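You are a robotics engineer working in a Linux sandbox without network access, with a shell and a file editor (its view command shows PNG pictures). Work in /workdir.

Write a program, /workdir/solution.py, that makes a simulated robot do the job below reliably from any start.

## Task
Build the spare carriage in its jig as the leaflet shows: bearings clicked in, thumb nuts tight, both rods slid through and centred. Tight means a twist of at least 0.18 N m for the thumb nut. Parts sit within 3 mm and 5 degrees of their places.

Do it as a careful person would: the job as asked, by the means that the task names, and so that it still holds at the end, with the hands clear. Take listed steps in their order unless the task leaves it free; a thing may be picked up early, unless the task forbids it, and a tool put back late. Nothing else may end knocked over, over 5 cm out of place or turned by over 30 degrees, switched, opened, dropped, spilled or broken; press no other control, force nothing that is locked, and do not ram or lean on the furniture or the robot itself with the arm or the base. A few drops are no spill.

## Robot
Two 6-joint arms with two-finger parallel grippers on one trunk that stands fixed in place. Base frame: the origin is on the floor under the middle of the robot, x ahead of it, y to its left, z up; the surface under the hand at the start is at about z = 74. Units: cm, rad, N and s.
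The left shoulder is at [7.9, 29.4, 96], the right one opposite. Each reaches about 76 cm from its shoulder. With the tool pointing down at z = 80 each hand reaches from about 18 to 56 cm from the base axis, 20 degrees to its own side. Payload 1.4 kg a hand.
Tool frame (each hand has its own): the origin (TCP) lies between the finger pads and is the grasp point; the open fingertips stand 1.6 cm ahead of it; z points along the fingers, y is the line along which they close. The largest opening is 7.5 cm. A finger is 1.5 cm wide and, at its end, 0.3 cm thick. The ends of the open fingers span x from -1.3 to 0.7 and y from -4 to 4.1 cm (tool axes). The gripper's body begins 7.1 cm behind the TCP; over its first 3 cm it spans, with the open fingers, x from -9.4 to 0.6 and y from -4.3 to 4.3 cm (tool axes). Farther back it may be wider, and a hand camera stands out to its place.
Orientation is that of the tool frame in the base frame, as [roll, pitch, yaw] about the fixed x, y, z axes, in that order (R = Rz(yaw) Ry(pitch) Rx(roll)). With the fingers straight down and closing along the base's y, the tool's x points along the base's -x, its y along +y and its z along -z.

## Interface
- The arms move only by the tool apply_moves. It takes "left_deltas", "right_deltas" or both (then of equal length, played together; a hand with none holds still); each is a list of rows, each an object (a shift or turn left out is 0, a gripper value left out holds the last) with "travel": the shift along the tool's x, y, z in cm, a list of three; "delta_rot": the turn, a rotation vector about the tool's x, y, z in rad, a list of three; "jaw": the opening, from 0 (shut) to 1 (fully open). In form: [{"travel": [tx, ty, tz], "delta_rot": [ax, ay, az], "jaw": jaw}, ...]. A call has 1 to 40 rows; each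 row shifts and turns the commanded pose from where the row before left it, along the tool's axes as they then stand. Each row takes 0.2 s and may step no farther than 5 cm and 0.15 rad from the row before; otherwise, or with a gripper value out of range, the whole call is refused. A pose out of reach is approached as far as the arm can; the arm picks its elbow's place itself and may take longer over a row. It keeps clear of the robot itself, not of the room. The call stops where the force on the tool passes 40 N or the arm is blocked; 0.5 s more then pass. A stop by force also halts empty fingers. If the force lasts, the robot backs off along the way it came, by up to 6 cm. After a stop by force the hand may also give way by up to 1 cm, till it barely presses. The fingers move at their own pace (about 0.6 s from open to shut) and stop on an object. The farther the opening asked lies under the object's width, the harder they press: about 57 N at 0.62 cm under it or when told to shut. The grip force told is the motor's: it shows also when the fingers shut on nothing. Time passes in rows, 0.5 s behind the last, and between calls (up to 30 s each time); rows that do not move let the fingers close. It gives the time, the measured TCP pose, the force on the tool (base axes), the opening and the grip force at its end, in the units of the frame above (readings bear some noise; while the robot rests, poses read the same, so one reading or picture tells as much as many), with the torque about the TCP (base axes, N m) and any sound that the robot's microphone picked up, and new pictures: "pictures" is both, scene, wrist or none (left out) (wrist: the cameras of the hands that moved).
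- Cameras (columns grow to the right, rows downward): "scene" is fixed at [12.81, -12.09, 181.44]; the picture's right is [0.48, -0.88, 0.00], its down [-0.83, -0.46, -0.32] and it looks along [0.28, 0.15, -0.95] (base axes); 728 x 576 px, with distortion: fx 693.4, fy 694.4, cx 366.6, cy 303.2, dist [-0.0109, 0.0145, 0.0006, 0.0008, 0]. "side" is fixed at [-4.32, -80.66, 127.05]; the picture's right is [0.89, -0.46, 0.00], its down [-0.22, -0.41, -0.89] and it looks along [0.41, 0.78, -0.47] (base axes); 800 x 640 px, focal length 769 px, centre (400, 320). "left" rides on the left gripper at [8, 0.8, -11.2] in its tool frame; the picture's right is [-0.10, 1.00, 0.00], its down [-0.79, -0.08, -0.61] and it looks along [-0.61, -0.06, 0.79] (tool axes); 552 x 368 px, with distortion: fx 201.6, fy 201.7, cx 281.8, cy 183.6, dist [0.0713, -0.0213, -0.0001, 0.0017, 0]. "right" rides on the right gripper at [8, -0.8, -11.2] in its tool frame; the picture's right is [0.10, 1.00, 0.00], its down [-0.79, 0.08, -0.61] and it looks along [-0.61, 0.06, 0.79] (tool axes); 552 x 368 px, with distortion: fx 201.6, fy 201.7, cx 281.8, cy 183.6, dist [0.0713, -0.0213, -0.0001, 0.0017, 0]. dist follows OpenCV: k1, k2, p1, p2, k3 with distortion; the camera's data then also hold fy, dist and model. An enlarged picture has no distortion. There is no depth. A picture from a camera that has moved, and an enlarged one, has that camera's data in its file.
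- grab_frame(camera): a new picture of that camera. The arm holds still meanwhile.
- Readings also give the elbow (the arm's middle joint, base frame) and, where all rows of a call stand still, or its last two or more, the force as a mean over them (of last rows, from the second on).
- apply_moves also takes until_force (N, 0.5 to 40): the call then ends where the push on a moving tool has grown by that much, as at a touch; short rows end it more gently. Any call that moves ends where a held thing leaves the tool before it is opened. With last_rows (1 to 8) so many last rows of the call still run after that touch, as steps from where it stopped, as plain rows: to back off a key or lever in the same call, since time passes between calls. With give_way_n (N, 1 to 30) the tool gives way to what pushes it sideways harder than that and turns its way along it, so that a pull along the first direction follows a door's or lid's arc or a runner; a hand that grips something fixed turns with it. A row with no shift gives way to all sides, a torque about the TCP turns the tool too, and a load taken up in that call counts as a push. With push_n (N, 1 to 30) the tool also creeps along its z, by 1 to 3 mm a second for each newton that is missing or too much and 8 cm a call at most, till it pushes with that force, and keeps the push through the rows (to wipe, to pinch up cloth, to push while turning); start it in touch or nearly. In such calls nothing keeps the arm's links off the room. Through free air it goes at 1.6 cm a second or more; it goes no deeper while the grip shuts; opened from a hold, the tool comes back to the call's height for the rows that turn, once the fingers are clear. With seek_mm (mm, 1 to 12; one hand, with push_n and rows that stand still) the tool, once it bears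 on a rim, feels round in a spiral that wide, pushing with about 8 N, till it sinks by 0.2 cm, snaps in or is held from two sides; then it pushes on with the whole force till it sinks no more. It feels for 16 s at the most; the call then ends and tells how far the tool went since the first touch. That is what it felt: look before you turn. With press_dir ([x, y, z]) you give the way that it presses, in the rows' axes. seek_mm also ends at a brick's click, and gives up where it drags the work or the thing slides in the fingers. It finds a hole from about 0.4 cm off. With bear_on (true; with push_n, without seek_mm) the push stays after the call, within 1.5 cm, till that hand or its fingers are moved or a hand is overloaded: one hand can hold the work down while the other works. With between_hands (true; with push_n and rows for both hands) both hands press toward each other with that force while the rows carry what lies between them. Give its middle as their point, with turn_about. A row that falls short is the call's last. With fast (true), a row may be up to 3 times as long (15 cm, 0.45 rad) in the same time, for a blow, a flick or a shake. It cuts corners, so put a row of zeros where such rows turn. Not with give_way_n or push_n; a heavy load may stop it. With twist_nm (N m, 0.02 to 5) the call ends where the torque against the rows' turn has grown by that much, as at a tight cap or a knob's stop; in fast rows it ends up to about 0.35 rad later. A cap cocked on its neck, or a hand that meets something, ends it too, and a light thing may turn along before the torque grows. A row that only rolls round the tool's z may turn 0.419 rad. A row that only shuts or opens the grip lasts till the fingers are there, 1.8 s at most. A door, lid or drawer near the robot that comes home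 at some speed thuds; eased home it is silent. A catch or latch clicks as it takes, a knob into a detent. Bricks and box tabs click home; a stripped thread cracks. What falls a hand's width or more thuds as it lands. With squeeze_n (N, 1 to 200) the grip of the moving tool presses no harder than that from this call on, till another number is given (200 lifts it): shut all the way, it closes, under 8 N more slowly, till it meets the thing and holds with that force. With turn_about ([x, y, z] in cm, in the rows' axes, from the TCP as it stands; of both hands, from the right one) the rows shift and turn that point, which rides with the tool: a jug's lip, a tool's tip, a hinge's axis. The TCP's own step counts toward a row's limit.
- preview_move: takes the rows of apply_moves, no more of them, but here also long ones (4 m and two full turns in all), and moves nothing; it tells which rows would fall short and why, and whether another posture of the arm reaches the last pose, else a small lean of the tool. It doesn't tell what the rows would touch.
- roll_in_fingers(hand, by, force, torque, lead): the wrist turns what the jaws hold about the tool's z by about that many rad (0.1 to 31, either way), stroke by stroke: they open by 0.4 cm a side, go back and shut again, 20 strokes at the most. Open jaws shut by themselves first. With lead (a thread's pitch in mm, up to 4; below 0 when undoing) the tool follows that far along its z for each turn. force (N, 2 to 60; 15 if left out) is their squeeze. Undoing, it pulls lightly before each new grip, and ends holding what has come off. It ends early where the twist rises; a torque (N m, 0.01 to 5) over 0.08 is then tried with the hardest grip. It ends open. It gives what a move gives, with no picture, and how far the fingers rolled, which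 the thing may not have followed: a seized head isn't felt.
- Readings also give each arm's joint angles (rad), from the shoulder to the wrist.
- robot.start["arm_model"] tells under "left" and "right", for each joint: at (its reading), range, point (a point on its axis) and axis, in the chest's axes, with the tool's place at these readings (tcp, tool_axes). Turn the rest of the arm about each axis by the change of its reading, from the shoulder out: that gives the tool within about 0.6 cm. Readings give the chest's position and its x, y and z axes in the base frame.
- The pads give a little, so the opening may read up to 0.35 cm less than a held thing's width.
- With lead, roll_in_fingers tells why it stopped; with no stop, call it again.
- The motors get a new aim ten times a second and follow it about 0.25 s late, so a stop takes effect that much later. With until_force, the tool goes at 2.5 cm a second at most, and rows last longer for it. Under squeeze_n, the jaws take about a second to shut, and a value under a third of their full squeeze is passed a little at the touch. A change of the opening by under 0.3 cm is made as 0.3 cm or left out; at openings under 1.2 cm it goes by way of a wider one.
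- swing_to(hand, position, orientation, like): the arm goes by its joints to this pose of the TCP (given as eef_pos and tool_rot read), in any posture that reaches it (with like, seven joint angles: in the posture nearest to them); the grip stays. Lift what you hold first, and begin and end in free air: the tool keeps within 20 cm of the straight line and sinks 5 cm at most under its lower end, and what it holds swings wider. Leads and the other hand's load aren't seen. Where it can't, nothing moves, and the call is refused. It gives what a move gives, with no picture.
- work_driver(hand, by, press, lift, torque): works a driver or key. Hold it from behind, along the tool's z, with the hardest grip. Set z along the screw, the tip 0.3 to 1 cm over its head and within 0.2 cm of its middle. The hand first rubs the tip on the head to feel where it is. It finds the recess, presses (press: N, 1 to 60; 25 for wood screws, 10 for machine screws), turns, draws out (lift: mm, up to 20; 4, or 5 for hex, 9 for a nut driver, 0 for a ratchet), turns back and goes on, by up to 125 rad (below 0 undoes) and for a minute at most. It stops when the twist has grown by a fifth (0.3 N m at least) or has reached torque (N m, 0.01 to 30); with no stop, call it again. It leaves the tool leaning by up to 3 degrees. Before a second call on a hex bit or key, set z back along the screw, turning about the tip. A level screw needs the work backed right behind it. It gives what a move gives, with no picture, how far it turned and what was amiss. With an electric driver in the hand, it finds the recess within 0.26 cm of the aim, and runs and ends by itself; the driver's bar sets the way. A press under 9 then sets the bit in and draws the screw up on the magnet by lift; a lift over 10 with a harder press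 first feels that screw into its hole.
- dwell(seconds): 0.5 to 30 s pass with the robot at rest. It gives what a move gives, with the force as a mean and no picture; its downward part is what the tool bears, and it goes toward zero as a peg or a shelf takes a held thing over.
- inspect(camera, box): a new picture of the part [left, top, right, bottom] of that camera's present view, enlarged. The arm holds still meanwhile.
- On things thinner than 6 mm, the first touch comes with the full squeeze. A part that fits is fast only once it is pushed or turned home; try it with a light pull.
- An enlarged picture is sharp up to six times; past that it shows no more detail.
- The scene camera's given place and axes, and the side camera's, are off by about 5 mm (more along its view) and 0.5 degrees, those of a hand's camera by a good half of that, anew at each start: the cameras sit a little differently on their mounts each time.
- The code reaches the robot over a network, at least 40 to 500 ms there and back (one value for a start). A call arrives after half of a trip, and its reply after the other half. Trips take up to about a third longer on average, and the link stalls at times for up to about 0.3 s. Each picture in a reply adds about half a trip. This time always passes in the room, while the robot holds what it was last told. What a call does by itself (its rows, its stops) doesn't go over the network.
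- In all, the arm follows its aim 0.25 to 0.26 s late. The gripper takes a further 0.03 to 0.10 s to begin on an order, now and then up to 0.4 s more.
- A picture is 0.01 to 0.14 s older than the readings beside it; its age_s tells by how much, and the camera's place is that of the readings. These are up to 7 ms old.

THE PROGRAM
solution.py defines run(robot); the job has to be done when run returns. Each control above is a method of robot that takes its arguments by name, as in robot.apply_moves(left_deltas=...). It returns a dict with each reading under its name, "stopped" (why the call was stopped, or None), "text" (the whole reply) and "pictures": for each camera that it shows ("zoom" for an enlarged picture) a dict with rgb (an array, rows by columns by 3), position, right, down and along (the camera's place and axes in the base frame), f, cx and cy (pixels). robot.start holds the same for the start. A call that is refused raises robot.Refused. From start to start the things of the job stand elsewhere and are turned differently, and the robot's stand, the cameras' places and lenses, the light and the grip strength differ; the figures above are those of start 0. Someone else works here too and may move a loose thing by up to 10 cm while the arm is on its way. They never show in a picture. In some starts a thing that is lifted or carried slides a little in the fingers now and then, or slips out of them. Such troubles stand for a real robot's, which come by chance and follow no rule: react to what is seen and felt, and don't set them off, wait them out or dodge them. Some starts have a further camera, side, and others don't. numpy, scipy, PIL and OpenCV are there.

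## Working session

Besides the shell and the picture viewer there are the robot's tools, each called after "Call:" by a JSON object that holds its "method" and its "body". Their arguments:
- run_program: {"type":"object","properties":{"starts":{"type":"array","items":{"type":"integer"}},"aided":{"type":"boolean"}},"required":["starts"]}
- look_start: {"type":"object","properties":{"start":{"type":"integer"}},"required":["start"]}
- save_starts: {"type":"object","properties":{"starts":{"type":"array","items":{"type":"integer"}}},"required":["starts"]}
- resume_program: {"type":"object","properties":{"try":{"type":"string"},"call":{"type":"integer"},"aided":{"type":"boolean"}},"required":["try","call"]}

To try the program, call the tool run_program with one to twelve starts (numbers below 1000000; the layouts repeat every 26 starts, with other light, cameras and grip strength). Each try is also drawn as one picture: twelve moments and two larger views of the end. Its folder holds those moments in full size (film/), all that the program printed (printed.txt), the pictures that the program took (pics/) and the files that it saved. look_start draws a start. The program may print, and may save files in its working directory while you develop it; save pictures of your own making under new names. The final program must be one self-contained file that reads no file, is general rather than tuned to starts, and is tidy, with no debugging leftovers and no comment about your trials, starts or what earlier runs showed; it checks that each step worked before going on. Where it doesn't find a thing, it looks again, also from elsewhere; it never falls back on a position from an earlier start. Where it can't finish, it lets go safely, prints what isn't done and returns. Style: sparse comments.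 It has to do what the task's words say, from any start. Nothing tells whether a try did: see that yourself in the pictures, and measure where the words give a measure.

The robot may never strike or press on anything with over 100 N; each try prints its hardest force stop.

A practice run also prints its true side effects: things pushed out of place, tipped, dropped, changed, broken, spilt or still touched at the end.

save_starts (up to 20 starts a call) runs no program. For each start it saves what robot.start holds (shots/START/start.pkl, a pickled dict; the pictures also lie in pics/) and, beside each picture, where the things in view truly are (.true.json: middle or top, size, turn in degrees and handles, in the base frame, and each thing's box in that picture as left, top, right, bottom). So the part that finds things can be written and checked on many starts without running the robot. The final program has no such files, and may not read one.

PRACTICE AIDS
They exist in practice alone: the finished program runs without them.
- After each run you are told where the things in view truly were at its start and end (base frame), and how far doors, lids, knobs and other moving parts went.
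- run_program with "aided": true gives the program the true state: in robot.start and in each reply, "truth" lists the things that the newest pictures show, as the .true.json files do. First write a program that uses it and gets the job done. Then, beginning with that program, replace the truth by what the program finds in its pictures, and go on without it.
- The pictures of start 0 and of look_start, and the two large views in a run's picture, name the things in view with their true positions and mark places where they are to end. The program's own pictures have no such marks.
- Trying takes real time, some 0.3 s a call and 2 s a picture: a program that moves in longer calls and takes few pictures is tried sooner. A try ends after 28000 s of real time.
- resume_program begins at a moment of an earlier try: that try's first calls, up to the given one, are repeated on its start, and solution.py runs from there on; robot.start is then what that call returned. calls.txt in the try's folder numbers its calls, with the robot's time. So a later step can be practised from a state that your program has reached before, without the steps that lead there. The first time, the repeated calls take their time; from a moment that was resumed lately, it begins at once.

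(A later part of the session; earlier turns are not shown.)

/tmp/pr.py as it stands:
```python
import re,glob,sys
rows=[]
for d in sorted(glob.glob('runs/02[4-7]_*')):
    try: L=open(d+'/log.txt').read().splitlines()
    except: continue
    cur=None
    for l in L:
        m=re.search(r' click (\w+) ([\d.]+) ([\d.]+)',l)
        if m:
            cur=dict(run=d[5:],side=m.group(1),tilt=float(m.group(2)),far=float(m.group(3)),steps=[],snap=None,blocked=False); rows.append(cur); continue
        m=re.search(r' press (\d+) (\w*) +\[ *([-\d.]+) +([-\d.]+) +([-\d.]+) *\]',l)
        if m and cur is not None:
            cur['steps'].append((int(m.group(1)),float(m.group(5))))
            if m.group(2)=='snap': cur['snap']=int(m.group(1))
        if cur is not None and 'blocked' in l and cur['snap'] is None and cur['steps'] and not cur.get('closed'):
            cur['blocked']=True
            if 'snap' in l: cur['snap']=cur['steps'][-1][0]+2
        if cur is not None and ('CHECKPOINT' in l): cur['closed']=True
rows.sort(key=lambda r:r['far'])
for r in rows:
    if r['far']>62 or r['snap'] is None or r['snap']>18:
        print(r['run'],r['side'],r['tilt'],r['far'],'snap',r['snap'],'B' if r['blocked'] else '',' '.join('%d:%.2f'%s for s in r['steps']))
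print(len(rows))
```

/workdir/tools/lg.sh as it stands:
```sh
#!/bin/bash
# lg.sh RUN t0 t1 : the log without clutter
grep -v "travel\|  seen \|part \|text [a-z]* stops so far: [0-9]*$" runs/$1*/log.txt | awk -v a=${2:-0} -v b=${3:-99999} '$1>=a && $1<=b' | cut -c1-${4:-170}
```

```bash
cd /workdir; sed -i 's/02\[4-7\]_/028_/; s/if r\[.far.\]>62 or/if True or/' /tmp/pr.py && python3 /tmp/pr.py; cat runs/028_start8330/log.txt | cut -c1-200; for r in 7289 7291 8329 8331; do echo == $r; bash tools/lg.sh 028_start$r 76 400 170 | grep -v "sight\|register\|held\| press \|refit\|line up"; done
```

```text
028_start7291 right 35.0 63.95 snap None B 6:0.58 14:1.11 16:1.23 18:1.32 20:1.55 22:1.65
028_start7291 right 35.0 63.95 snap 18  6:0.12 14:0.51 16:0.62 18:0.71
028_start8331 right 35.0 64.05 snap 18  6:0.60 14:1.05 16:1.15 18:1.22
028_start7290 left 40.0 64.19 snap 18  6:0.15 14:0.51 16:0.59 18:0.66
028_start7289 left 47.0 64.3 snap None B 6:0.08
028_start7289 left 44.0 64.3 snap None B 6:0.01
028_start8329 left 47.0 64.45 snap 16  6:0.18 14:0.40 16:0.46
028_start8329 right 47.0 64.79 snap 18  6:0.22 14:0.50 16:0.57 18:0.63
028_start7289 right 44.0 64.81 snap 18  6:0.17 14:0.45 16:0.52 18:0.60
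028_start7290 left 47.0 66.84 snap 16 B 6:0.09 14:0.46
028_start7291 right 44.0 67.07 snap 18  6:0.31 14:0.67 16:0.81 18:0.88
028_start8331 left 50.0 67.52 snap 20  6:0.32 14:0.71 16:0.78 18:0.87 20:0.97
028_start7289 right 52.0 67.88 snap 18  6:0.11 14:0.47 16:0.50 18:0.54
13
     0 c5 travel left [26. 48. 98.] rise 0 least 9.00
     6 c7 travel right [ 44. -10.  98.] rise 0 least 9.00
     9 c9 jig 0.17 260
     9 c9 travel right [44.  4. 96.] rise 0 least 9.00
    13 c11 jig 0.43 122
    13 c11 travel right [ 36. -18.  99.] rise 0 least 9.00
    17 c13 jig 0.18 296
    17 c13 travel right [ 52. -16. 100.] rise 0 least 9.00
    21 c15 jig 0.23 358
    21 c15 Traceback (most recent call last):
  File "solution.py", line 2746, in run
    main(job,extra)
    ~~~~^^^^^^^^^^^
  File "solution.py", line 2751, in main
    if not job.jig: job.survey()
                    ~~~~~~~~~~^^
  File "solution.py", line 1619, in survey
    self.locate_jig()
    ~~~~~~~~~~~~~~~^^
  File "solution.py", line 1585, in locate_jig
    raise Stuck("the jig was not found")
<run_path>.Stuck: the jig was not found

    21 c15 CPU 4.41
== 7289
    92 c49 fixtures [('jig', 0.0, array([57.68,  0.2 ])), ('parts board', 0.85, array([56.  , 22.25])), ('cover rest', 0.86, array([42.5 , 15.25])), ('rod rest', 0.77, ar
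    92 c49 CHECKPOINT bearing call 49
    92 c49 plan bearing [55.66 11.13 74.75] [0.26 0.97 0.  ] left margin None merit 3.00 z [ 0.05 -0.64 -0.77] y [1.   0.08 0.  ]
   111 c51 glimpse 0.76 235 [ 0.09 -0.27 -0.01]
   111 c51 plan bearing [56.11 11.31 75.3 ] [-0.37  0.74  0.57] left margin None merit 2.06 z [ 0.16 -0.55 -0.82] y [0.96 0.29 0.  ]
   116 c54 measure bearing 0.71 330 [-0.18  0.2  -0.21] [-0.37  0.74  0.56]
   124 c59 at grip [-0.18  0.13 -0.22]
   127 c61 shut 1.39 of 1.50
   129 c63 stage [45.01  4.04 75.77] [0.   0.97 0.23]
   145 c70 plan bearing [45.03  3.35 74.75] [0. 1. 0.] left margin 1.00 merit 2.20 z [ 0.77 -0.   -0.64] y [0. 1. 0.]
   154 c72 glimpse 0.47 122 [ 0.45 -0.04  0.14]
   154 c72 plan bearing [44.85  3.22 74.75] [-0.02  1.    0.  ] left margin 1.00 merit 2.17 z [ 0.77  0.02 -0.64] y [-0.02  1.    0.  ]
   159 c75 measure bearing 0.75 209 [0.04 0.03 0.05] [-0.04  1.    0.  ]
   164 c78 at grip [-0.04  0.1   0.  ]
   166 c79 shut 2.35 of 2.40
   191 c96 on clip [-0.03 -0.01 -0.24]
   195 c98 CHECKPOINT let go call 98
   195 c99 seen at bearing [0.73 0.52] 129 [-0.01  0.05  0.04  0.43  0.02 -0.04]
   195 c99 click left 47.00 64.30
   209 c108    text left stopped in row 4 (left hand): the arm was blocked (hand on something outside); the commanded pose is now the measured one
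   214 c112 seen at bearing [0.76 0.23] 154 [ 0.04 -0.04 -0.11  0.48  0.24 -0.39]
   214 c112 click left 44.00 64.30
   227 c119    text left stopped in row 4 (left hand): the arm was blocked (hand on something outside); the commanded pose is now the measured one
   232 c123 seen at bearing [0.64 0.1 ] 139 [ 0.05 -0.02 -0.04 -0.78  1.44 -0.33]
   232 c123 click right 52.00 67.88
   261 c135    text right heard: snap
   265 c137 CHECKPOINT bearing call 137
   265 c137 plan bearing [53.3  27.26 75.55] [-0.55  0.83  0.  ] left margin 0.60 merit 1.34 z [ 0.35  0.23 -0.91] y [-0.55  0.83  0.  ]
   278 c141 plan bearing [53.32 27.21 75.55] [-0.56  0.83 -0.  ] left margin 0.60 merit 1.54 z [ 0.35  0.24 -0.91] y [-0.56  0.83  0.  ]
   282 c144 measure bearing 0.94 223 [0.09 0.14 0.05] [-0.58  0.82  0.01]
   287 c147 at grip [ 0.09 -0.03 -0.04]
   289 c148 shut 2.35 of 2.40
   309 c162 on clip [-0.04  0.01 -0.06]
   313 c164 CHECKPOINT let go call 164
   313 c165 seen at bearing [0.82 0.73] 215 [ 0.02 -0.01  0.09 -0.09 -0.08  0.14]
   313 c165 click right 44.00 64.81
   340 c176    text right heard: snap
   344 c178 CHECKPOINT end call 178
   351 c179 CPU 28.76
== 7291
    89 c52 measure bearing 0.05 166 [ 0.36 -0.06  0.58] [0.62 0.78 0.11]
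   122 c61 measure bearing 0.83 334 [ 0.56  0.1  -0.65] [ 1.    0.03 -0.  ]
   122 c61 rake bearing [77.35  6.68 74.75] left [ 0.86 -0.15 -0.48] [-0.18 -0.98 -0.  ] [ 1.86 -0.33  0.76] [-2.95  0.53 -0.  ] spare 0.61
   130 c66   at [ 0.07 -0.12 -0.04]
   134 c68   end [-0.36 -0.19 -0.15]
   162 c80 measure bearing 0.93 348 [-0.13 -0.14  0.11] [ 1.    0.02 -0.  ]
   162 c80 rake bearing [75.62  7.23 74.75] left [ 0.8  -0.26 -0.54] [-0.31 -0.95 -0.  ] [ 2.22 -0.73  0.54] [-4.28  1.4  -0.  ] spare 0.84
   168 c82   at [ 0.07 -0.02  0.  ]
   173 c84   end [-0.36  0.03 -0.27]
   176 c87 plan bearing [71.35  8.63 74.75] [ 1.    0.02 -0.  ] left margin None merit 3.32 z [ 0.76 -0.12 -0.64] y [0.15 0.99 0.  ]
   183 c89 plan bearing [73.36  7.85 74.75] [ 1.  0. -0.] left margin None merit 2.20 z [ 0.72 -0.26 -0.64] y [0.34 0.94 0.  ]
   186 c92 measure bearing 0.86 409 [-0.56  0.08  0.1 ] [ 1.    0.05 -0.  ]
   193 c97 at grip [ 0.12 -0.04 -0.12]
   195 c98 shut 1.37 of 1.50
   197 c100 stage [43.5  -6.37 75.95] [-0.01  1.    0.06]
   212 c107 plan bearing [56.6  16.5  75.55] [-0.52  0.86  0.  ] right margin 1.00 merit 2.18 z [ 0.66  0.4  -0.64] y [-0.52  0.86  0.  ]
   228 c111 plan bearing [56.29 16.21 75.55] [-0.48  0.88 -0.  ] right margin 1.00 merit 1.72 z [ 0.67  0.37 -0.64] y [-0.48  0.88  0.  ]
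   232 c114 measure bearing 0.86 230 [-0.09  0.01 -0.01] [-0.51  0.86 -0.  ]
   236 c117 at grip [-0.01  0.03 -0.17]
   238 c119 shut 2.32 of 2.40
   257 c135 on clip [-0.01  0.02 -0.26]
   260 c137 CHECKPOINT let go call 137
   260 c138 seen at bearing [0.56 0.71] 173 [-0.07 -0.1   0.26 -0.2  -0.08  0.04]
   260 c138 click right 44.00 67.07
   272 c147    text right heard: snap
   276 c149 CHECKPOINT bearing call 149
   276 c149 plan bearing [ 45.91 -12.55  74.75] [ 0.8  0.6 -0. ] right margin 1.00 merit 2.24 z [ 0.39 -0.51 -0.77] y [0.8 0.6 0. ]
   281 c151 plan bearing [ 45.8  -12.79  74.75] [ 0.8   0.59 -0.  ] right margin 1.00 merit 2.23 z [ 0.38 -0.52 -0.77] y [0.8  0.59 0.  ]
   286 c154 measure bearing 0.76 159 [-0.11  0.14 -0.14] [0.79 0.61 0.01]
   293 c160 at grip [-0.05 -0.05  0.01]
   294 c161 shut 2.34 of 2.40
   315 c179 on clip [-0.03 -0.05 -0.04]
   319 c181 CHECKPOINT let go call 181
   319 c182 seen at bearing [0.58 0.61] 127 [-0.01  0.05 -0.19 -0.48  0.04  0.99]
   319 c182 click right 35.00 63.95
   337 c196    text right stopped in row 4 (right hand): the arm was blocked (hand on something outside); the commanded pose is now the measured one
   341 c200 seen at bearing [0.71 0.67] 119 [-0.02  0.13  0.04 -0.12  0.12 -1.09]
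   341 c200 click right 35.00 63.95
   353 c208    text right heard: snap
   356 c210 CHECKPOINT end call 210
   362 c211 CPU 55.14
== 8329
    91 c49 fixtures [('jig', 0.0, array([57.76,  0.07])), ('parts board', 0.84, array([56., 22.])), ('cover rest', 0.88, array([42.75, 15.25])), ('rod rest', 0.78, array(
    91 c49 CHECKPOINT bearing call 49
    91 c49 plan bearing [55.7  11.04 74.75] [0.27 0.96 0.  ] left margin None merit 2.84 z [ 0.05 -0.64 -0.77] y [1.   0.08 0.  ]
   110 c51 glimpse 0.83 233 [ 0.09 -0.3  -0.05]
   110 c51 plan bearing [56.01 10.93 75.18] [-0.19  0.89  0.41] left margin None merit 2.92 z [ 0.12 -0.56 -0.82] y [0.98 0.2  0.  ]
   115 c54 measure bearing 0.82 284 [ 0.09 -1.63 -1.42] [-0.17  0.87  0.47]
   126 c61 at grip [-0.06 -0.25 -1.09]
   129 c63 shut 0.00 of 1.50
   133 c65 plan bearing [56.1   9.3  75.23] [-0.17  0.87  0.47] left margin None merit 1.83 z [ 0.01 -0.26 -0.97] y [-1.   -0.02  0.  ]
   146 c69 glimpse 0.41 462 [-0.35  0.62  0.12]
   146 c70 measure bearing 0.23 180 [-0.27  0.47  0.91] [-0.19  0.8   0.56]
   146 c71 glimpse 0.26 489 [-0.4   0.24 -0.05]
   146 c71 plan bearing [53.25 27.02 75.55] [-0.57  0.82 -0.  ] left margin 1.00 merit 1.57 z [ 0.63  0.44 -0.64] y [-0.57  0.82  0.  ]
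   158 c73 plan bearing [54.1  27.65 75.65] [-0.49  0.87 -0.08] left margin 1.00 merit 2.15 z [ 0.64  0.36 -0.68] y [-0.49  0.87  0.  ]
   162 c76 measure bearing 0.89 210 [-0.85 -0.51  0.07] [-0.51  0.86 -0.02]
   166 c78 at grip [ 0.08 -0.    0.02]
   168 c79 shut 2.35 of 2.40
   185 c91 on clip [-0.1   0.05 -0.22]
   189 c93 CHECKPOINT let go call 93
   189 c94 seen at bearing [0.71 0.4 ] 95 [ 0.02  0.01  0.07 -0.76 -0.05  0.37]
   189 c94 click left 47.00 64.45
   203 c102    text left heard: snap
   206 c104 CHECKPOINT bearing call 104
   230 c113 measure bearing 0.91 185 [ 0.04 -0.02  0.15] [-0.77  0.64  0.02]
   230 c113 rake bearing [74.33 39.1  74.75] left [ 0.79  0.38 -0.48] [ 0.43 -0.9  -0.  ] [1.95 0.93 0.62] [-2.71 -1.3  -0.  ] spare 2.28
   238 c116   at [-0.01  0.04  0.02]
   243 c118   end [-0.14  0.33 -0.02]
   247 c121 plan bearing [71.62 37.81 74.75] [-0.77  0.64 -0.  ] left margin None merit 2.00 z [ 0.78 -0.13 -0.62] y [0.17 0.99 0.  ]
   255 c123 plan bearing [50.25 42.22 74.75] [-0.98  0.21 -0.  ] left margin 1.00 merit 1.42 z [ 0.06  0.25 -0.97] y [-0.98  0.21  0.  ]
   262 c126 measure bearing 0.00 184 [0. 0. 0.] [-0.98  0.21 -0.  ]
   262 c127 plan bearing [53.9  36.28 74.75] [-0.08  1.   -0.  ] left margin 1.00 merit 0.51 z [ 0.26  0.02 -0.97] y [-0.08  1.    0.  ]
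   270 c129 plan bearing [54.53 36.07 74.85] [-0.    1.   -0.09] left margin 1.00 merit 1.44 z [ 0.26  0.   -0.97] y [-0.  1.  0.]
   275 c132 measure bearing 0.89 185 [-0.56  0.08  0.05] [-0.07  1.   -0.  ]
   283 c137 at grip [-0.11 -0.02 -0.05]
   284 c138 shut 2.35 of 2.40
   304 c151 on clip [-0.04  0.1  -0.28]
   308 c153 CHECKPOINT let go call 153
   308 c154 seen at bearing [0.8  0.77] 163 [ 0.    0.05  0.11 -0.01  0.07  0.06]
   308 c154 click right 47.00 64.79
   334 c164    text right heard: snap
   337 c166 CHECKPOINT end call 166
   344 c167 CPU 39.21
== 8331
    94 c49 fixtures [('jig', 0.0, array([58.99, -3.84])), ('parts board', 0.9, array([61.75, 21.5 ])), ('cover rest', 0.86, array([42.75, 15.25])), ('rod rest', 0.77, arr
    94 c49 CHECKPOINT bearing call 49
   111 c51 plan bearing [71.68 10.41 74.75] [0.72 0.69 0.  ] left margin 1.00 merit 1.68 z [ 0.62 -0.45 -0.64] y [0.59 0.81 0.  ]
   115 c53 plan bearing [71.4  10.71 74.83] [0.63 0.77 0.07] left margin 1.00 merit 1.94 z [ 0.59 -0.48 -0.64] y [0.63 0.78 0.  ]
   119 c56 measure bearing 0.73 175 [ 0.38 -0.51 -0.53] [0.58 0.81 0.07]
   125 c59 at grip [-0.03  0.08 -0.14]
   127 c60 shut 2.35 of 2.40
   146 c73 on clip [-0.01  0.09 -0.27]
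   150 c75 CHECKPOINT let go call 75
   150 c76 seen at bearing [0.71 0.58] 75 [-0.02 -0.08 -0.14  0.38 -0.26  1.05]
   150 c76 click left 50.00 67.52
   167 c85    text left heard: snap
   171 c87 CHECKPOINT bearing call 87
   171 c87 plan bearing [ 45.8  -12.49  74.75] [0.8 0.6 0. ] right margin 1.00 merit 2.24 z [ 0.16 -0.21 -0.97] y [0.8 0.6 0. ]
   186 c92 measure bearing 0.78 194 [ 0.06 -0.29 -0.27] [ 0.81  0.59 -0.  ]
   186 c92 plan bearing [ 45.85 -12.78  74.75] [0.81 0.59 0.  ] right margin 1.00 merit 2.23 z [ 0.15 -0.21 -0.97] y [0.81 0.59 0.  ]
   192 c95 measure bearing 0.84 210 [-0.01 -0.01  0.02] [0.8  0.59 0.  ]
   196 c97 at grip [-0.06 -0.07 -0.07]
   198 c98 shut 2.35 of 2.40
   225 c117 on clip [-0.01  0.01 -0.2 ]
   229 c119 CHECKPOINT let go call 119
   229 c120 seen at bearing [0.58 0.55] 142 [ 0.09 -0.03  0.08 -1.12  0.03 -2.26]
   229 c120 click right 35.00 64.05
   247 c131    text right heard: snap
   250 c133 CHECKPOINT end call 133
   258 c135 CPU 21.18
```

```bash
cd /workdir && sed -n '1,/def measure(/p' src/g_bench.py
```

```text
# ---------------------------------------------------------------- moving about and looking

TILES = ([20, 0, 296, 184], [256, 0, 532, 184])
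# Poses to look from, for the left arm and mirrored for the right: x, y, z, heading, tilt.
VIEWS = [(30, 35, 100, 0, 0), (30, 12, 100, -15, 0), (52, 22, 102, -5, 20)]
MORE_VIEWS = [(40, 42, 100, 15, 10), (42, 4, 98, -30, 15), (24, 24, 97, -10, -5), (55, 36, 102, 8, 25)]
JIG_VIEWS = [(44, 10, 98, 0, 10), (44, -4, 98, -15, 20), (36, 18, 99, 0, 0), (52, 16, 100, 0, 20)]
PARKED = (26, 48, 98, 35, 5)


def footprint(centre, radius, height=1.0):
    return np.vstack([ring(radius, z, 12) for z in (-height, height)]) + centre


class Bench:
    """The two arms, and what is known of the things on the table."""

    def __init__(self, robot):
        self.arms = self.right, self.left = Arm(robot, "right"), Arm(robot, "left")
        self.things = [Thing(PLATFORM, Pose(p=TABLE * UP))]
        self.jig = self.table = self.busy = None
        self.failures, self.bad_grips = [], []

    def listen(self):
        for arm in self.arms:
            arm.heard = ""

    def heard(self, sound):
        return any(sound in arm.heard for arm in self.arms)

    def room(self, *without):
        return Room([t for t in self.things if t not in without])

    def loose(self, *kinds):
        return [t for t in self.things if t.kind in kinds and not t.mounted]

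    def lacking(self, kind):
        return COUNTS[kind] - sum(t.kind is kind and t.mounted for t in self.things)

    def failed(self, thing):
        return sum(norm((p - thing.pose.p)[:2]) < 1.5 for p in self.failures)

    def likeliest(self, kind):
        """The loose things of a kind that are most to be believed in."""
        return sorted(self.loose(kind), key=lambda t: 0.25 * self.failed(t) - t.merit)[:self.lacking(kind)]

    def prune(self, keep=None):
        """Forgets doubtful parts beyond the number that there must be."""
        for kind in SMALL:
            sure = self.likeliest(kind) + [keep]
            self.things = [t for t in self.things if t not in self.loose(kind) or t in sure or t.merit > 1.45]

    def raised(self, arm, q, height):
        J = arm.kin.jacobian(q)
        out = unit((arm.pose(q).p - arm.kin.base) * (1, 1, 0))
        step = np.linalg.solve(np.array([out @ J[:3, 1:3], J[2, 1:3]]) + [[0, -6], [0, 0]], [-0.3 * height, height])
        return np.clip(q + np.r_[0, step, 0, 0, 0], LIMITS[:, 0] + 0.04, LIMITS[:, 1] - 0.04)

    def travel(self, arm, pose, jaw=None):
        """Goes to a pose in free air, rising on the way as far as is needed to clear things."""
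        if self.busy is not arm:
            if self.busy:
                self.park(self.busy)
            arm.resume()
        self.busy = arm
        if norm(pose.p - arm.pose().p) > 12:
            arm.trim = Pose()
        room, start, goal = self.room(arm.held), arm.links(), arm.solve(arm.reachable(pose, 0.7))[0]
        width = max(arm.width, jaw or 0)

        def clearance(q):
            tool = arm.pose(q)
            load = room.distance((tool @ arm.hold)(arm.held.kind.points)) if arm.held else 9
            return min(room.clearance(arm, tool, width), load)

        enough, routes = min(2.0, 0.8 * clearance(start), 0.8 * clearance(goal)), []
        for height in (0, 3, 6, 10, 15):
            stops = [start, self.raised(arm, start, height), self.raised(arm, goal, height), goal] if height else [start, goal]
            least = min(clearance(q) for a, b in zip(stops, stops[1:]) for q in arm.sweep(a, b, 1.5))
            routes.append((least, [q for a, b in zip(stops, stops[1:]) for q in arm.sweep(a, b)]))
            if least >= enough:
                break
        if jaw is not None:
            arm.jaw = min(jaw, OPENING)
        note('travel', arm.side, pose.p, 'rise', height, 'least', float(best(routes)[0]))  #DBG
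        arm.glide(best(routes)[1], rest=2)

    def visit(self, arm, view, jaw=None):
        x, y, z, heading, tilt = view
        pose = Pose(tool_axes(arm.sign * heading * RAD, tilt * RAD), [x, arm.sign * y, z])
        while arm.solve(pose)[1] < 0.2 and pose.p[2] > 92:
            pose = pose.moved(-UP)
        self.travel(arm, pose, jaw)

    def park(self, arm):
        self.visit(arm, PARKED)
        self.busy = None

    def rise(self, arm, height, step=1.5):
        above = lambda: arm.reachable(arm.pose().moved(height * UP))
        while height > 1 and arm.solve(above())[1] < 0.03:
            height -= 0.5
        arm.move(above(), step, free=False)

    def assembly(self):
        """The carriage as far as it is built."""
        return PLATE + [s.placed(self.jig.inv() @ t.pose) for t in self.things if t.mounted for s in t.kind.solids]

    def occluders(self, arm, pic):
        """What hides parts of the jig: the hand, what it holds, and what lies loose on the carriage."""
        lying = [t for t in self.loose(*COUNTS) if t is not arm.held and covered(t.pose.p, self.loose(CARRIAGE), 0)]
        return [pic.hand] + scene(pic, lying) + ([(arm.held.kind.solids, arm.eye.inv() @ arm.hold)] if arm.held else [])

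    def sight(self, arm, pics=None):
        """Fits the jig in a picture, and corrects the arm's model by it."""
        pics = pics or [arm.look_at(self.jig(footprint(-UP, 11)))]
        pose, _, spread = arm.expect(self.jig)
        doubt, solids, others = math.sqrt(max(np.linalg.eigvalsh(spread[:2, :2]))), STAND + self.assembly(), self.occluders(arm, pics[0])
        span = int(np.clip(pics[0].f / max(pose.p[2], 5) * (2.5 * doubt + 0.6), 12, 120))
        start = slide(pics[0], solids, pose, others, span, turns=np.arange(-2, 3) * 0.035 if doubt > 1 else (0.0,))
        firm = np.linalg.inv(4 * spread + np.linalg.inv(stiffness(0.5, 0.015)))
        fit = Fit(pics, solids, start, firm, others, prior=pose, reaches=(10, 7, 4, 2.5))
        note('sight', arm.side, 'doubt', doubt, 'sup', fit.support, fit.count, twist(pose, fit.pose) * [1, 1, 1, 57, 57, 57]); snap('sight', fit, pics)  #DBG
        if fit.support < 0.6 or fit.count < 100:
            return False
        arm.learn(self.jig, fit)
        arm.anchor(self.jig, fit.pose)
        return True

    def glimpse(self, arm, pic):
        """Corrects the hand's place by a part of the jig that a picture happens to show."""
        pose, scale = pic.pose.inv() @ self.jig, pic.f / norm(self.jig.p - pic.pose.p)
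        fit = Fit([pic], STAND + self.assembly(), pose, stiffness(vec(0.4, 0.4, 0.15), 0.002, pic.pose.R.T),
                  self.occluders(arm, pic), reaches=(0.6 * scale, 0.25 * scale, 5, 2.5))
        note('glimpse', fit.support, fit.count, twist(self.jig, pic.pose @ fit.pose)[:3]); snap('glimpse', fit, [pic])  #DBG
        if fit.support > 0.6 and fit.count > 80:
            arm.anchor(self.jig, fit.pose)
            pic.pose = arm.camera()

    def anchor(self, arm, *close):
        """Corrects the hand's place by a view of the carriage, and by any closer ones."""
        wide = arm.look_at(self.jig(footprint(0 * UP, 7.5)))
        pose, solids = wide.pose.inv() @ self.jig, self.assembly()
        others = self.occluders(arm, wide) + [(STAND, pose)]
        fits = [Fit([wide, *close], solids, pose, stiffness(0.25, 0.006), others, (9, 5, 2.5))]
        if fits[0].support < 0.7:
            start = slide(wide, solids, pose, others, 36)
            fits.append(Fit([wide, *close], solids, start, stiffness(0.5, 0.01), others, (7, 4, 2.5), pose))
        fit = max(fits, key=lambda f: f.support + 0.03 * (f is fits[0]))
        note('register', np.array([f.support for f in fits]), fit.count, twist(self.jig, arm.camera() @ fit.pose) * [1, 1, 1, 57, 57, 57]); snap('reg', fit, [wide, *close])  #DBG
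        if fit.support > 0.55:
            arm.anchor(self.jig, fit.pose)

    def locate_jig(self):
        arm = self.right
        for view in JIG_VIEWS:
            self.visit(arm, view, 0.0)
            pic = arm.look([115, 0, 437, 215])
            fit = find_jig(pic)
            note('jig', fit.support, fit.count); snap('jig', fit, [pic])  #DBG
            if fit.support > 0.62 and fit.count > 150:
                seen = pic.pose @ fit.pose
                self.jig = Pose(rot(wrap(math.atan2(seen.R[1, 0], seen.R[0, 0]), math.pi) * UP), vec(*seen.p[:2], DECK))
                if seen.R[:, 0] @ self.jig.R[:, 0] < 0:
                    fit.pose = fit.pose @ Pose(rot(math.pi * UP))
                arm.learn(self.jig, fit)
                self.things += [Thing(HOLDER, self.jig), Thing(CARRIAGE, self.jig)]
                return
        raise Stuck("the jig was not found")

    def calibrate(self, arm):
        """Looks at the jig from several sides, to learn how the arm's readings err."""
        out = unit((self.jig.p - arm.kin.base) * (1, 1, 0))
        seen = 0
        for turn, tilt, height, aside in ((0, 15, 18, 0), (35, 20, 13, 0), (-35, 30, 9, 0), (0, 45, 8, 0),
                                          (-20, 10, 12, 14), (20, 25, 16, 6), (0, 30, 14, -4), (-15, 20, 18, 4)):
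            pose = Pose(tool_axes(math.atan2(out[1], out[0]) + arm.sign * turn * RAD, tilt * RAD),
                        self.jig.p + height * UP - 0.6 * height * math.tan(tilt * RAD) * out + vec(-1, arm.sign * aside, 0))
            for _ in range(10):
                if arm.solve(pose)[1] > 0.5:
                    self.travel(arm, pose)
                    seen += self.sight(arm)
                    break
                pose = pose.moved(-2 * out)
            if seen == 5:
                return
        if seen < 3:
            raise Stuck("the " + arm.side + " hand's camera did not find the jig")

    def scan(self, arm, views):
        pics = []
        for view in views:
            self.visit(arm, view, 0.0)
            pics += [arm.look(tile) for tile in TILES]
        return pics

    def survey(self):
        for arm in self.arms:
            if not arm.find_fingers():
                self.visit(arm, VIEWS[0])
                arm.find_fingers()
        self.park(self.left)
        self.locate_jig()
        pics = []
        for arm in self.arms:
            self.calibrate(arm)
            pics += self.scan(arm, VIEWS[::-1])
        if not self.find_fixtures(pics):
            pics += self.scan(self.left, MORE_VIEWS) + self.scan(self.right, MORE_VIEWS)
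            if not self.find_fixtures(pics):
                raise Stuck("the cover or the rods were not found")
        self.list_parts(pics)

    def find_fixtures(self, pics):
        self.table = find_table(pics)
        found = [Thing(HOLDER, self.jig)]
        for kind, z, hx, hy in ((BOARD, 0.8, 7, 10), (COVER_REST, 1.9, 2.5, 6.2), (ROD_REST, 0.8, 4, 6)):
            merit, pose = find_slab(pics, TABLE + z, hx, hy, found)
            found.append(Thing(kind, pose.moved(-z * UP), merit))
        merit, pose = find_leaflet(pics)
        found.append(Thing(LEAFLET, pose, merit))
        _, board, cover_rest, rod_rest, leaflet = found
        note('fixtures', [(t.kind.name, round(float(t.merit), 2), t.pose.p[:2]) for t in found])  #DBG
        if min(cover_rest.merit, rod_rest.merit) < 0.65:
            return False
        self.things += [t for t in found[1:] if t.merit > 0.5] + [Thing(COVER, cover_rest.pose.moved(RESTS[COVER] * UP), 2)]
        self.things += [Thing(ROD, rod_rest.pose @ Pose(ALONG, [x, 0, RESTS[ROD]]), 2) for x in (2.2, -2.2)]
        return True

    def list_parts(self, pics):
        sightings = [(t, pic, norm(t.pose.p - pic.pose.p)) for pic in pics for t in PartFinder(pic, self.things, self.table, 0.8).parts()]
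        kept = []
        for thing, pic, distance in sorted(sightings, key=lambda s: 0.012 * s[2] - s[0].merit):
            if all(other is pic or norm(thing.pose.p - t.pose.p) > 0.5 + 0.06 * distance for t, other in kept):
                kept.append((thing, pic))
        found = [self.at_rest(t) for t, _ in kept]
        self.things = [t for t in self.things if t not in self.loose(*SMALL)] + found
        self.prune()
        for t in found: note('part', t.kind.name, t.pose.p, t.pose.R[:, 2], float(t.merit))  #DBG

    def list_large(self, pics, kind):
        """Puts down where the cover or the rods may be now: on their rest or on the table."""
        self.things = [t for t in self.things if t not in self.loose(kind)]
        rest = self.loose(COVER_REST if kind is COVER else ROD_REST)[0]
        taken = [t for t in self.things if t.kind not in SMALL and t.kind is not PLATFORM]
        if kind is ROD:
            merit, pose = find_slab(pics, TABLE + 0.8, 4, 6, [t for t in taken if t is not rest])
            rest.pose = pose.moved(-0.8 * UP) if merit > 0.65 else rest.pose
            self.things += [Thing(ROD, rest.pose @ Pose(ALONG, [x, 0, RESTS[ROD]]), 0.5) for x in (2.2, -2.2)]
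            merit, pose = find_rod(pics, self.table, taken)
            self.things += [Thing(ROD, pose, 1 + merit)] * bool(merit > 0.35)
        else:
            merit, pose = find_slab(pics, TABLE + 0.5, 2.5, 6.2, taken)
            self.things.append(Thing(COVER, pose.moved(-0.25 * UP) if merit > 0.65 else rest.pose.moved(RESTS[COVER] * UP), 2))
        note('large', kind.name, float(merit), pose.p, pose.R[:, 1])  #DBG

    def at_rest(self, part):
        """Sets a fitted part upright or level, and on what is under it, where it is nearly so."""
        axis, overhang = part.pose.R[:, 2], 0.0
        if abs(axis[2]) > 0.997 or abs(axis[2]) < 0.07:
            resting = unit(axis * ((0, 0, 1) if abs(axis[2]) > 0.5 else (1, 1, 0)))
            part.pose, axis, overhang = part.pose.turned(swing(axis, resting)), resting, 0.5 * part.kind.radius
        lift = floor_at(self.things, part.pose.p, overhang) + part.kind.extent(axis) - part.pose.p[2]
        part.pose = part.pose.moved(lift * (lift > -0.55) * UP)
        return part

    def group(self, thing):
        """The thing, with the rest that it lies on and whatever else lies there."""
        for rest in self.loose(COVER_REST, ROD_REST):
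            load = [t for t in self.loose(COVER, ROD) if t.pose.p[2] > TABLE + 1.5 and covered(t.pose.p, [rest], 0)]
            if thing in load:
                return [rest] + load
        return [thing]

    def refit(self, pic, thing, reach):
        """Corrects the place of a flat or long thing; gives by how much it is seen too high, or None."""
        group, centre = self.group(thing), thing.pose.p
        placed = lambda things: [s.placed(thing.pose.inv() @ t.pose) for t in things for s in t.kind.solids]
        solids, rest = placed(group), placed(t for t in group if t is not thing)
        firm = stiffness(vec(reach, reach, 0.25), vec(0.008, 0.008, 0.08), pic.pose.R.T)
        pose, scale, fits = pic.pose.inv() @ thing.pose, pic.f / norm(centre - pic.pose.p), []
        for yaw in (None, 0, 0.035, -0.035, 0.07, -0.07):
            start = pose if yaw is None else slide(pic, solids, pic.pose.inv() @ thing.pose.turned(yaw * UP), [pic.hand], int(reach * scale))
            fits.append(Fit([pic], solids, start, firm, [pic.hand], (max(0.3 * scale, 6), max(0.12 * scale, 4), 3, 2.5), pose))
            if fits[-1].support > 0.8:
                break
        fit = max(fits, key=lambda f: f.support)
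        own = Fit([pic], thing.kind.solids, fit.pose, stiffness(0.05, 0.005), [pic.hand, (rest, fit.pose)], (4, 2.5))
        seen = pic.pose @ fit.pose
        note('refit', thing.kind.name, np.array([f.support for f in fits]), fit.count, 'own', own.support, own.count, twist(thing.pose, seen) * [1, 1, 1, 57, 57, 57]); snap('refit', fit, [pic])  #DBG
        if fit.support < 0.4 or own.support < 0.5 or own.count < 30:
            return None
        yaw = twist(thing.pose, seen)[5]
        for t in group:
            t.pose = t.pose.turned(yaw * UP, centre).moved((seen.p - centre) * (1, 1, 0))
        return seen.p[2] - centre[2]

    def look_around(self, arm, centre, radius):
        """Brings the parts near a place up to date; gives those that were seen."""
        pic = arm.look_at(footprint(centre, radius))
        if norm(centre - self.jig.p) < 14:
            self.glimpse(arm, pic)
        for thing in self.loose(BOARD, COVER):
            if np.linalg.norm(thing.pose(thing.kind.points) - centre, axis=1).min() < 5:
                self.refit(pic, thing, 1.2)
        finder = PartFinder(pic, self.things, self.table)
        found = [self.at_rest(t) for t in finder.parts() if norm(t.pose.p - centre) < 2 * radius]
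        for thing in self.loose(*SMALL):
            if finder.shows(thing.pose.p) and norm(thing.pose.p - centre) < radius or any(
                    norm(thing.pose.p - t.pose.p) < 1.6 for t in found):
                self.things.remove(thing)
        self.things += found
        for t in found: note('  seen', t.kind.name, t.pose.p, t.pose.R[:, 2], np.round(t.info, 2)); snap('seen', t.fit, [pic])  #DBG
        return found

    def measure(self, arm, thing, enough=0.5):
```

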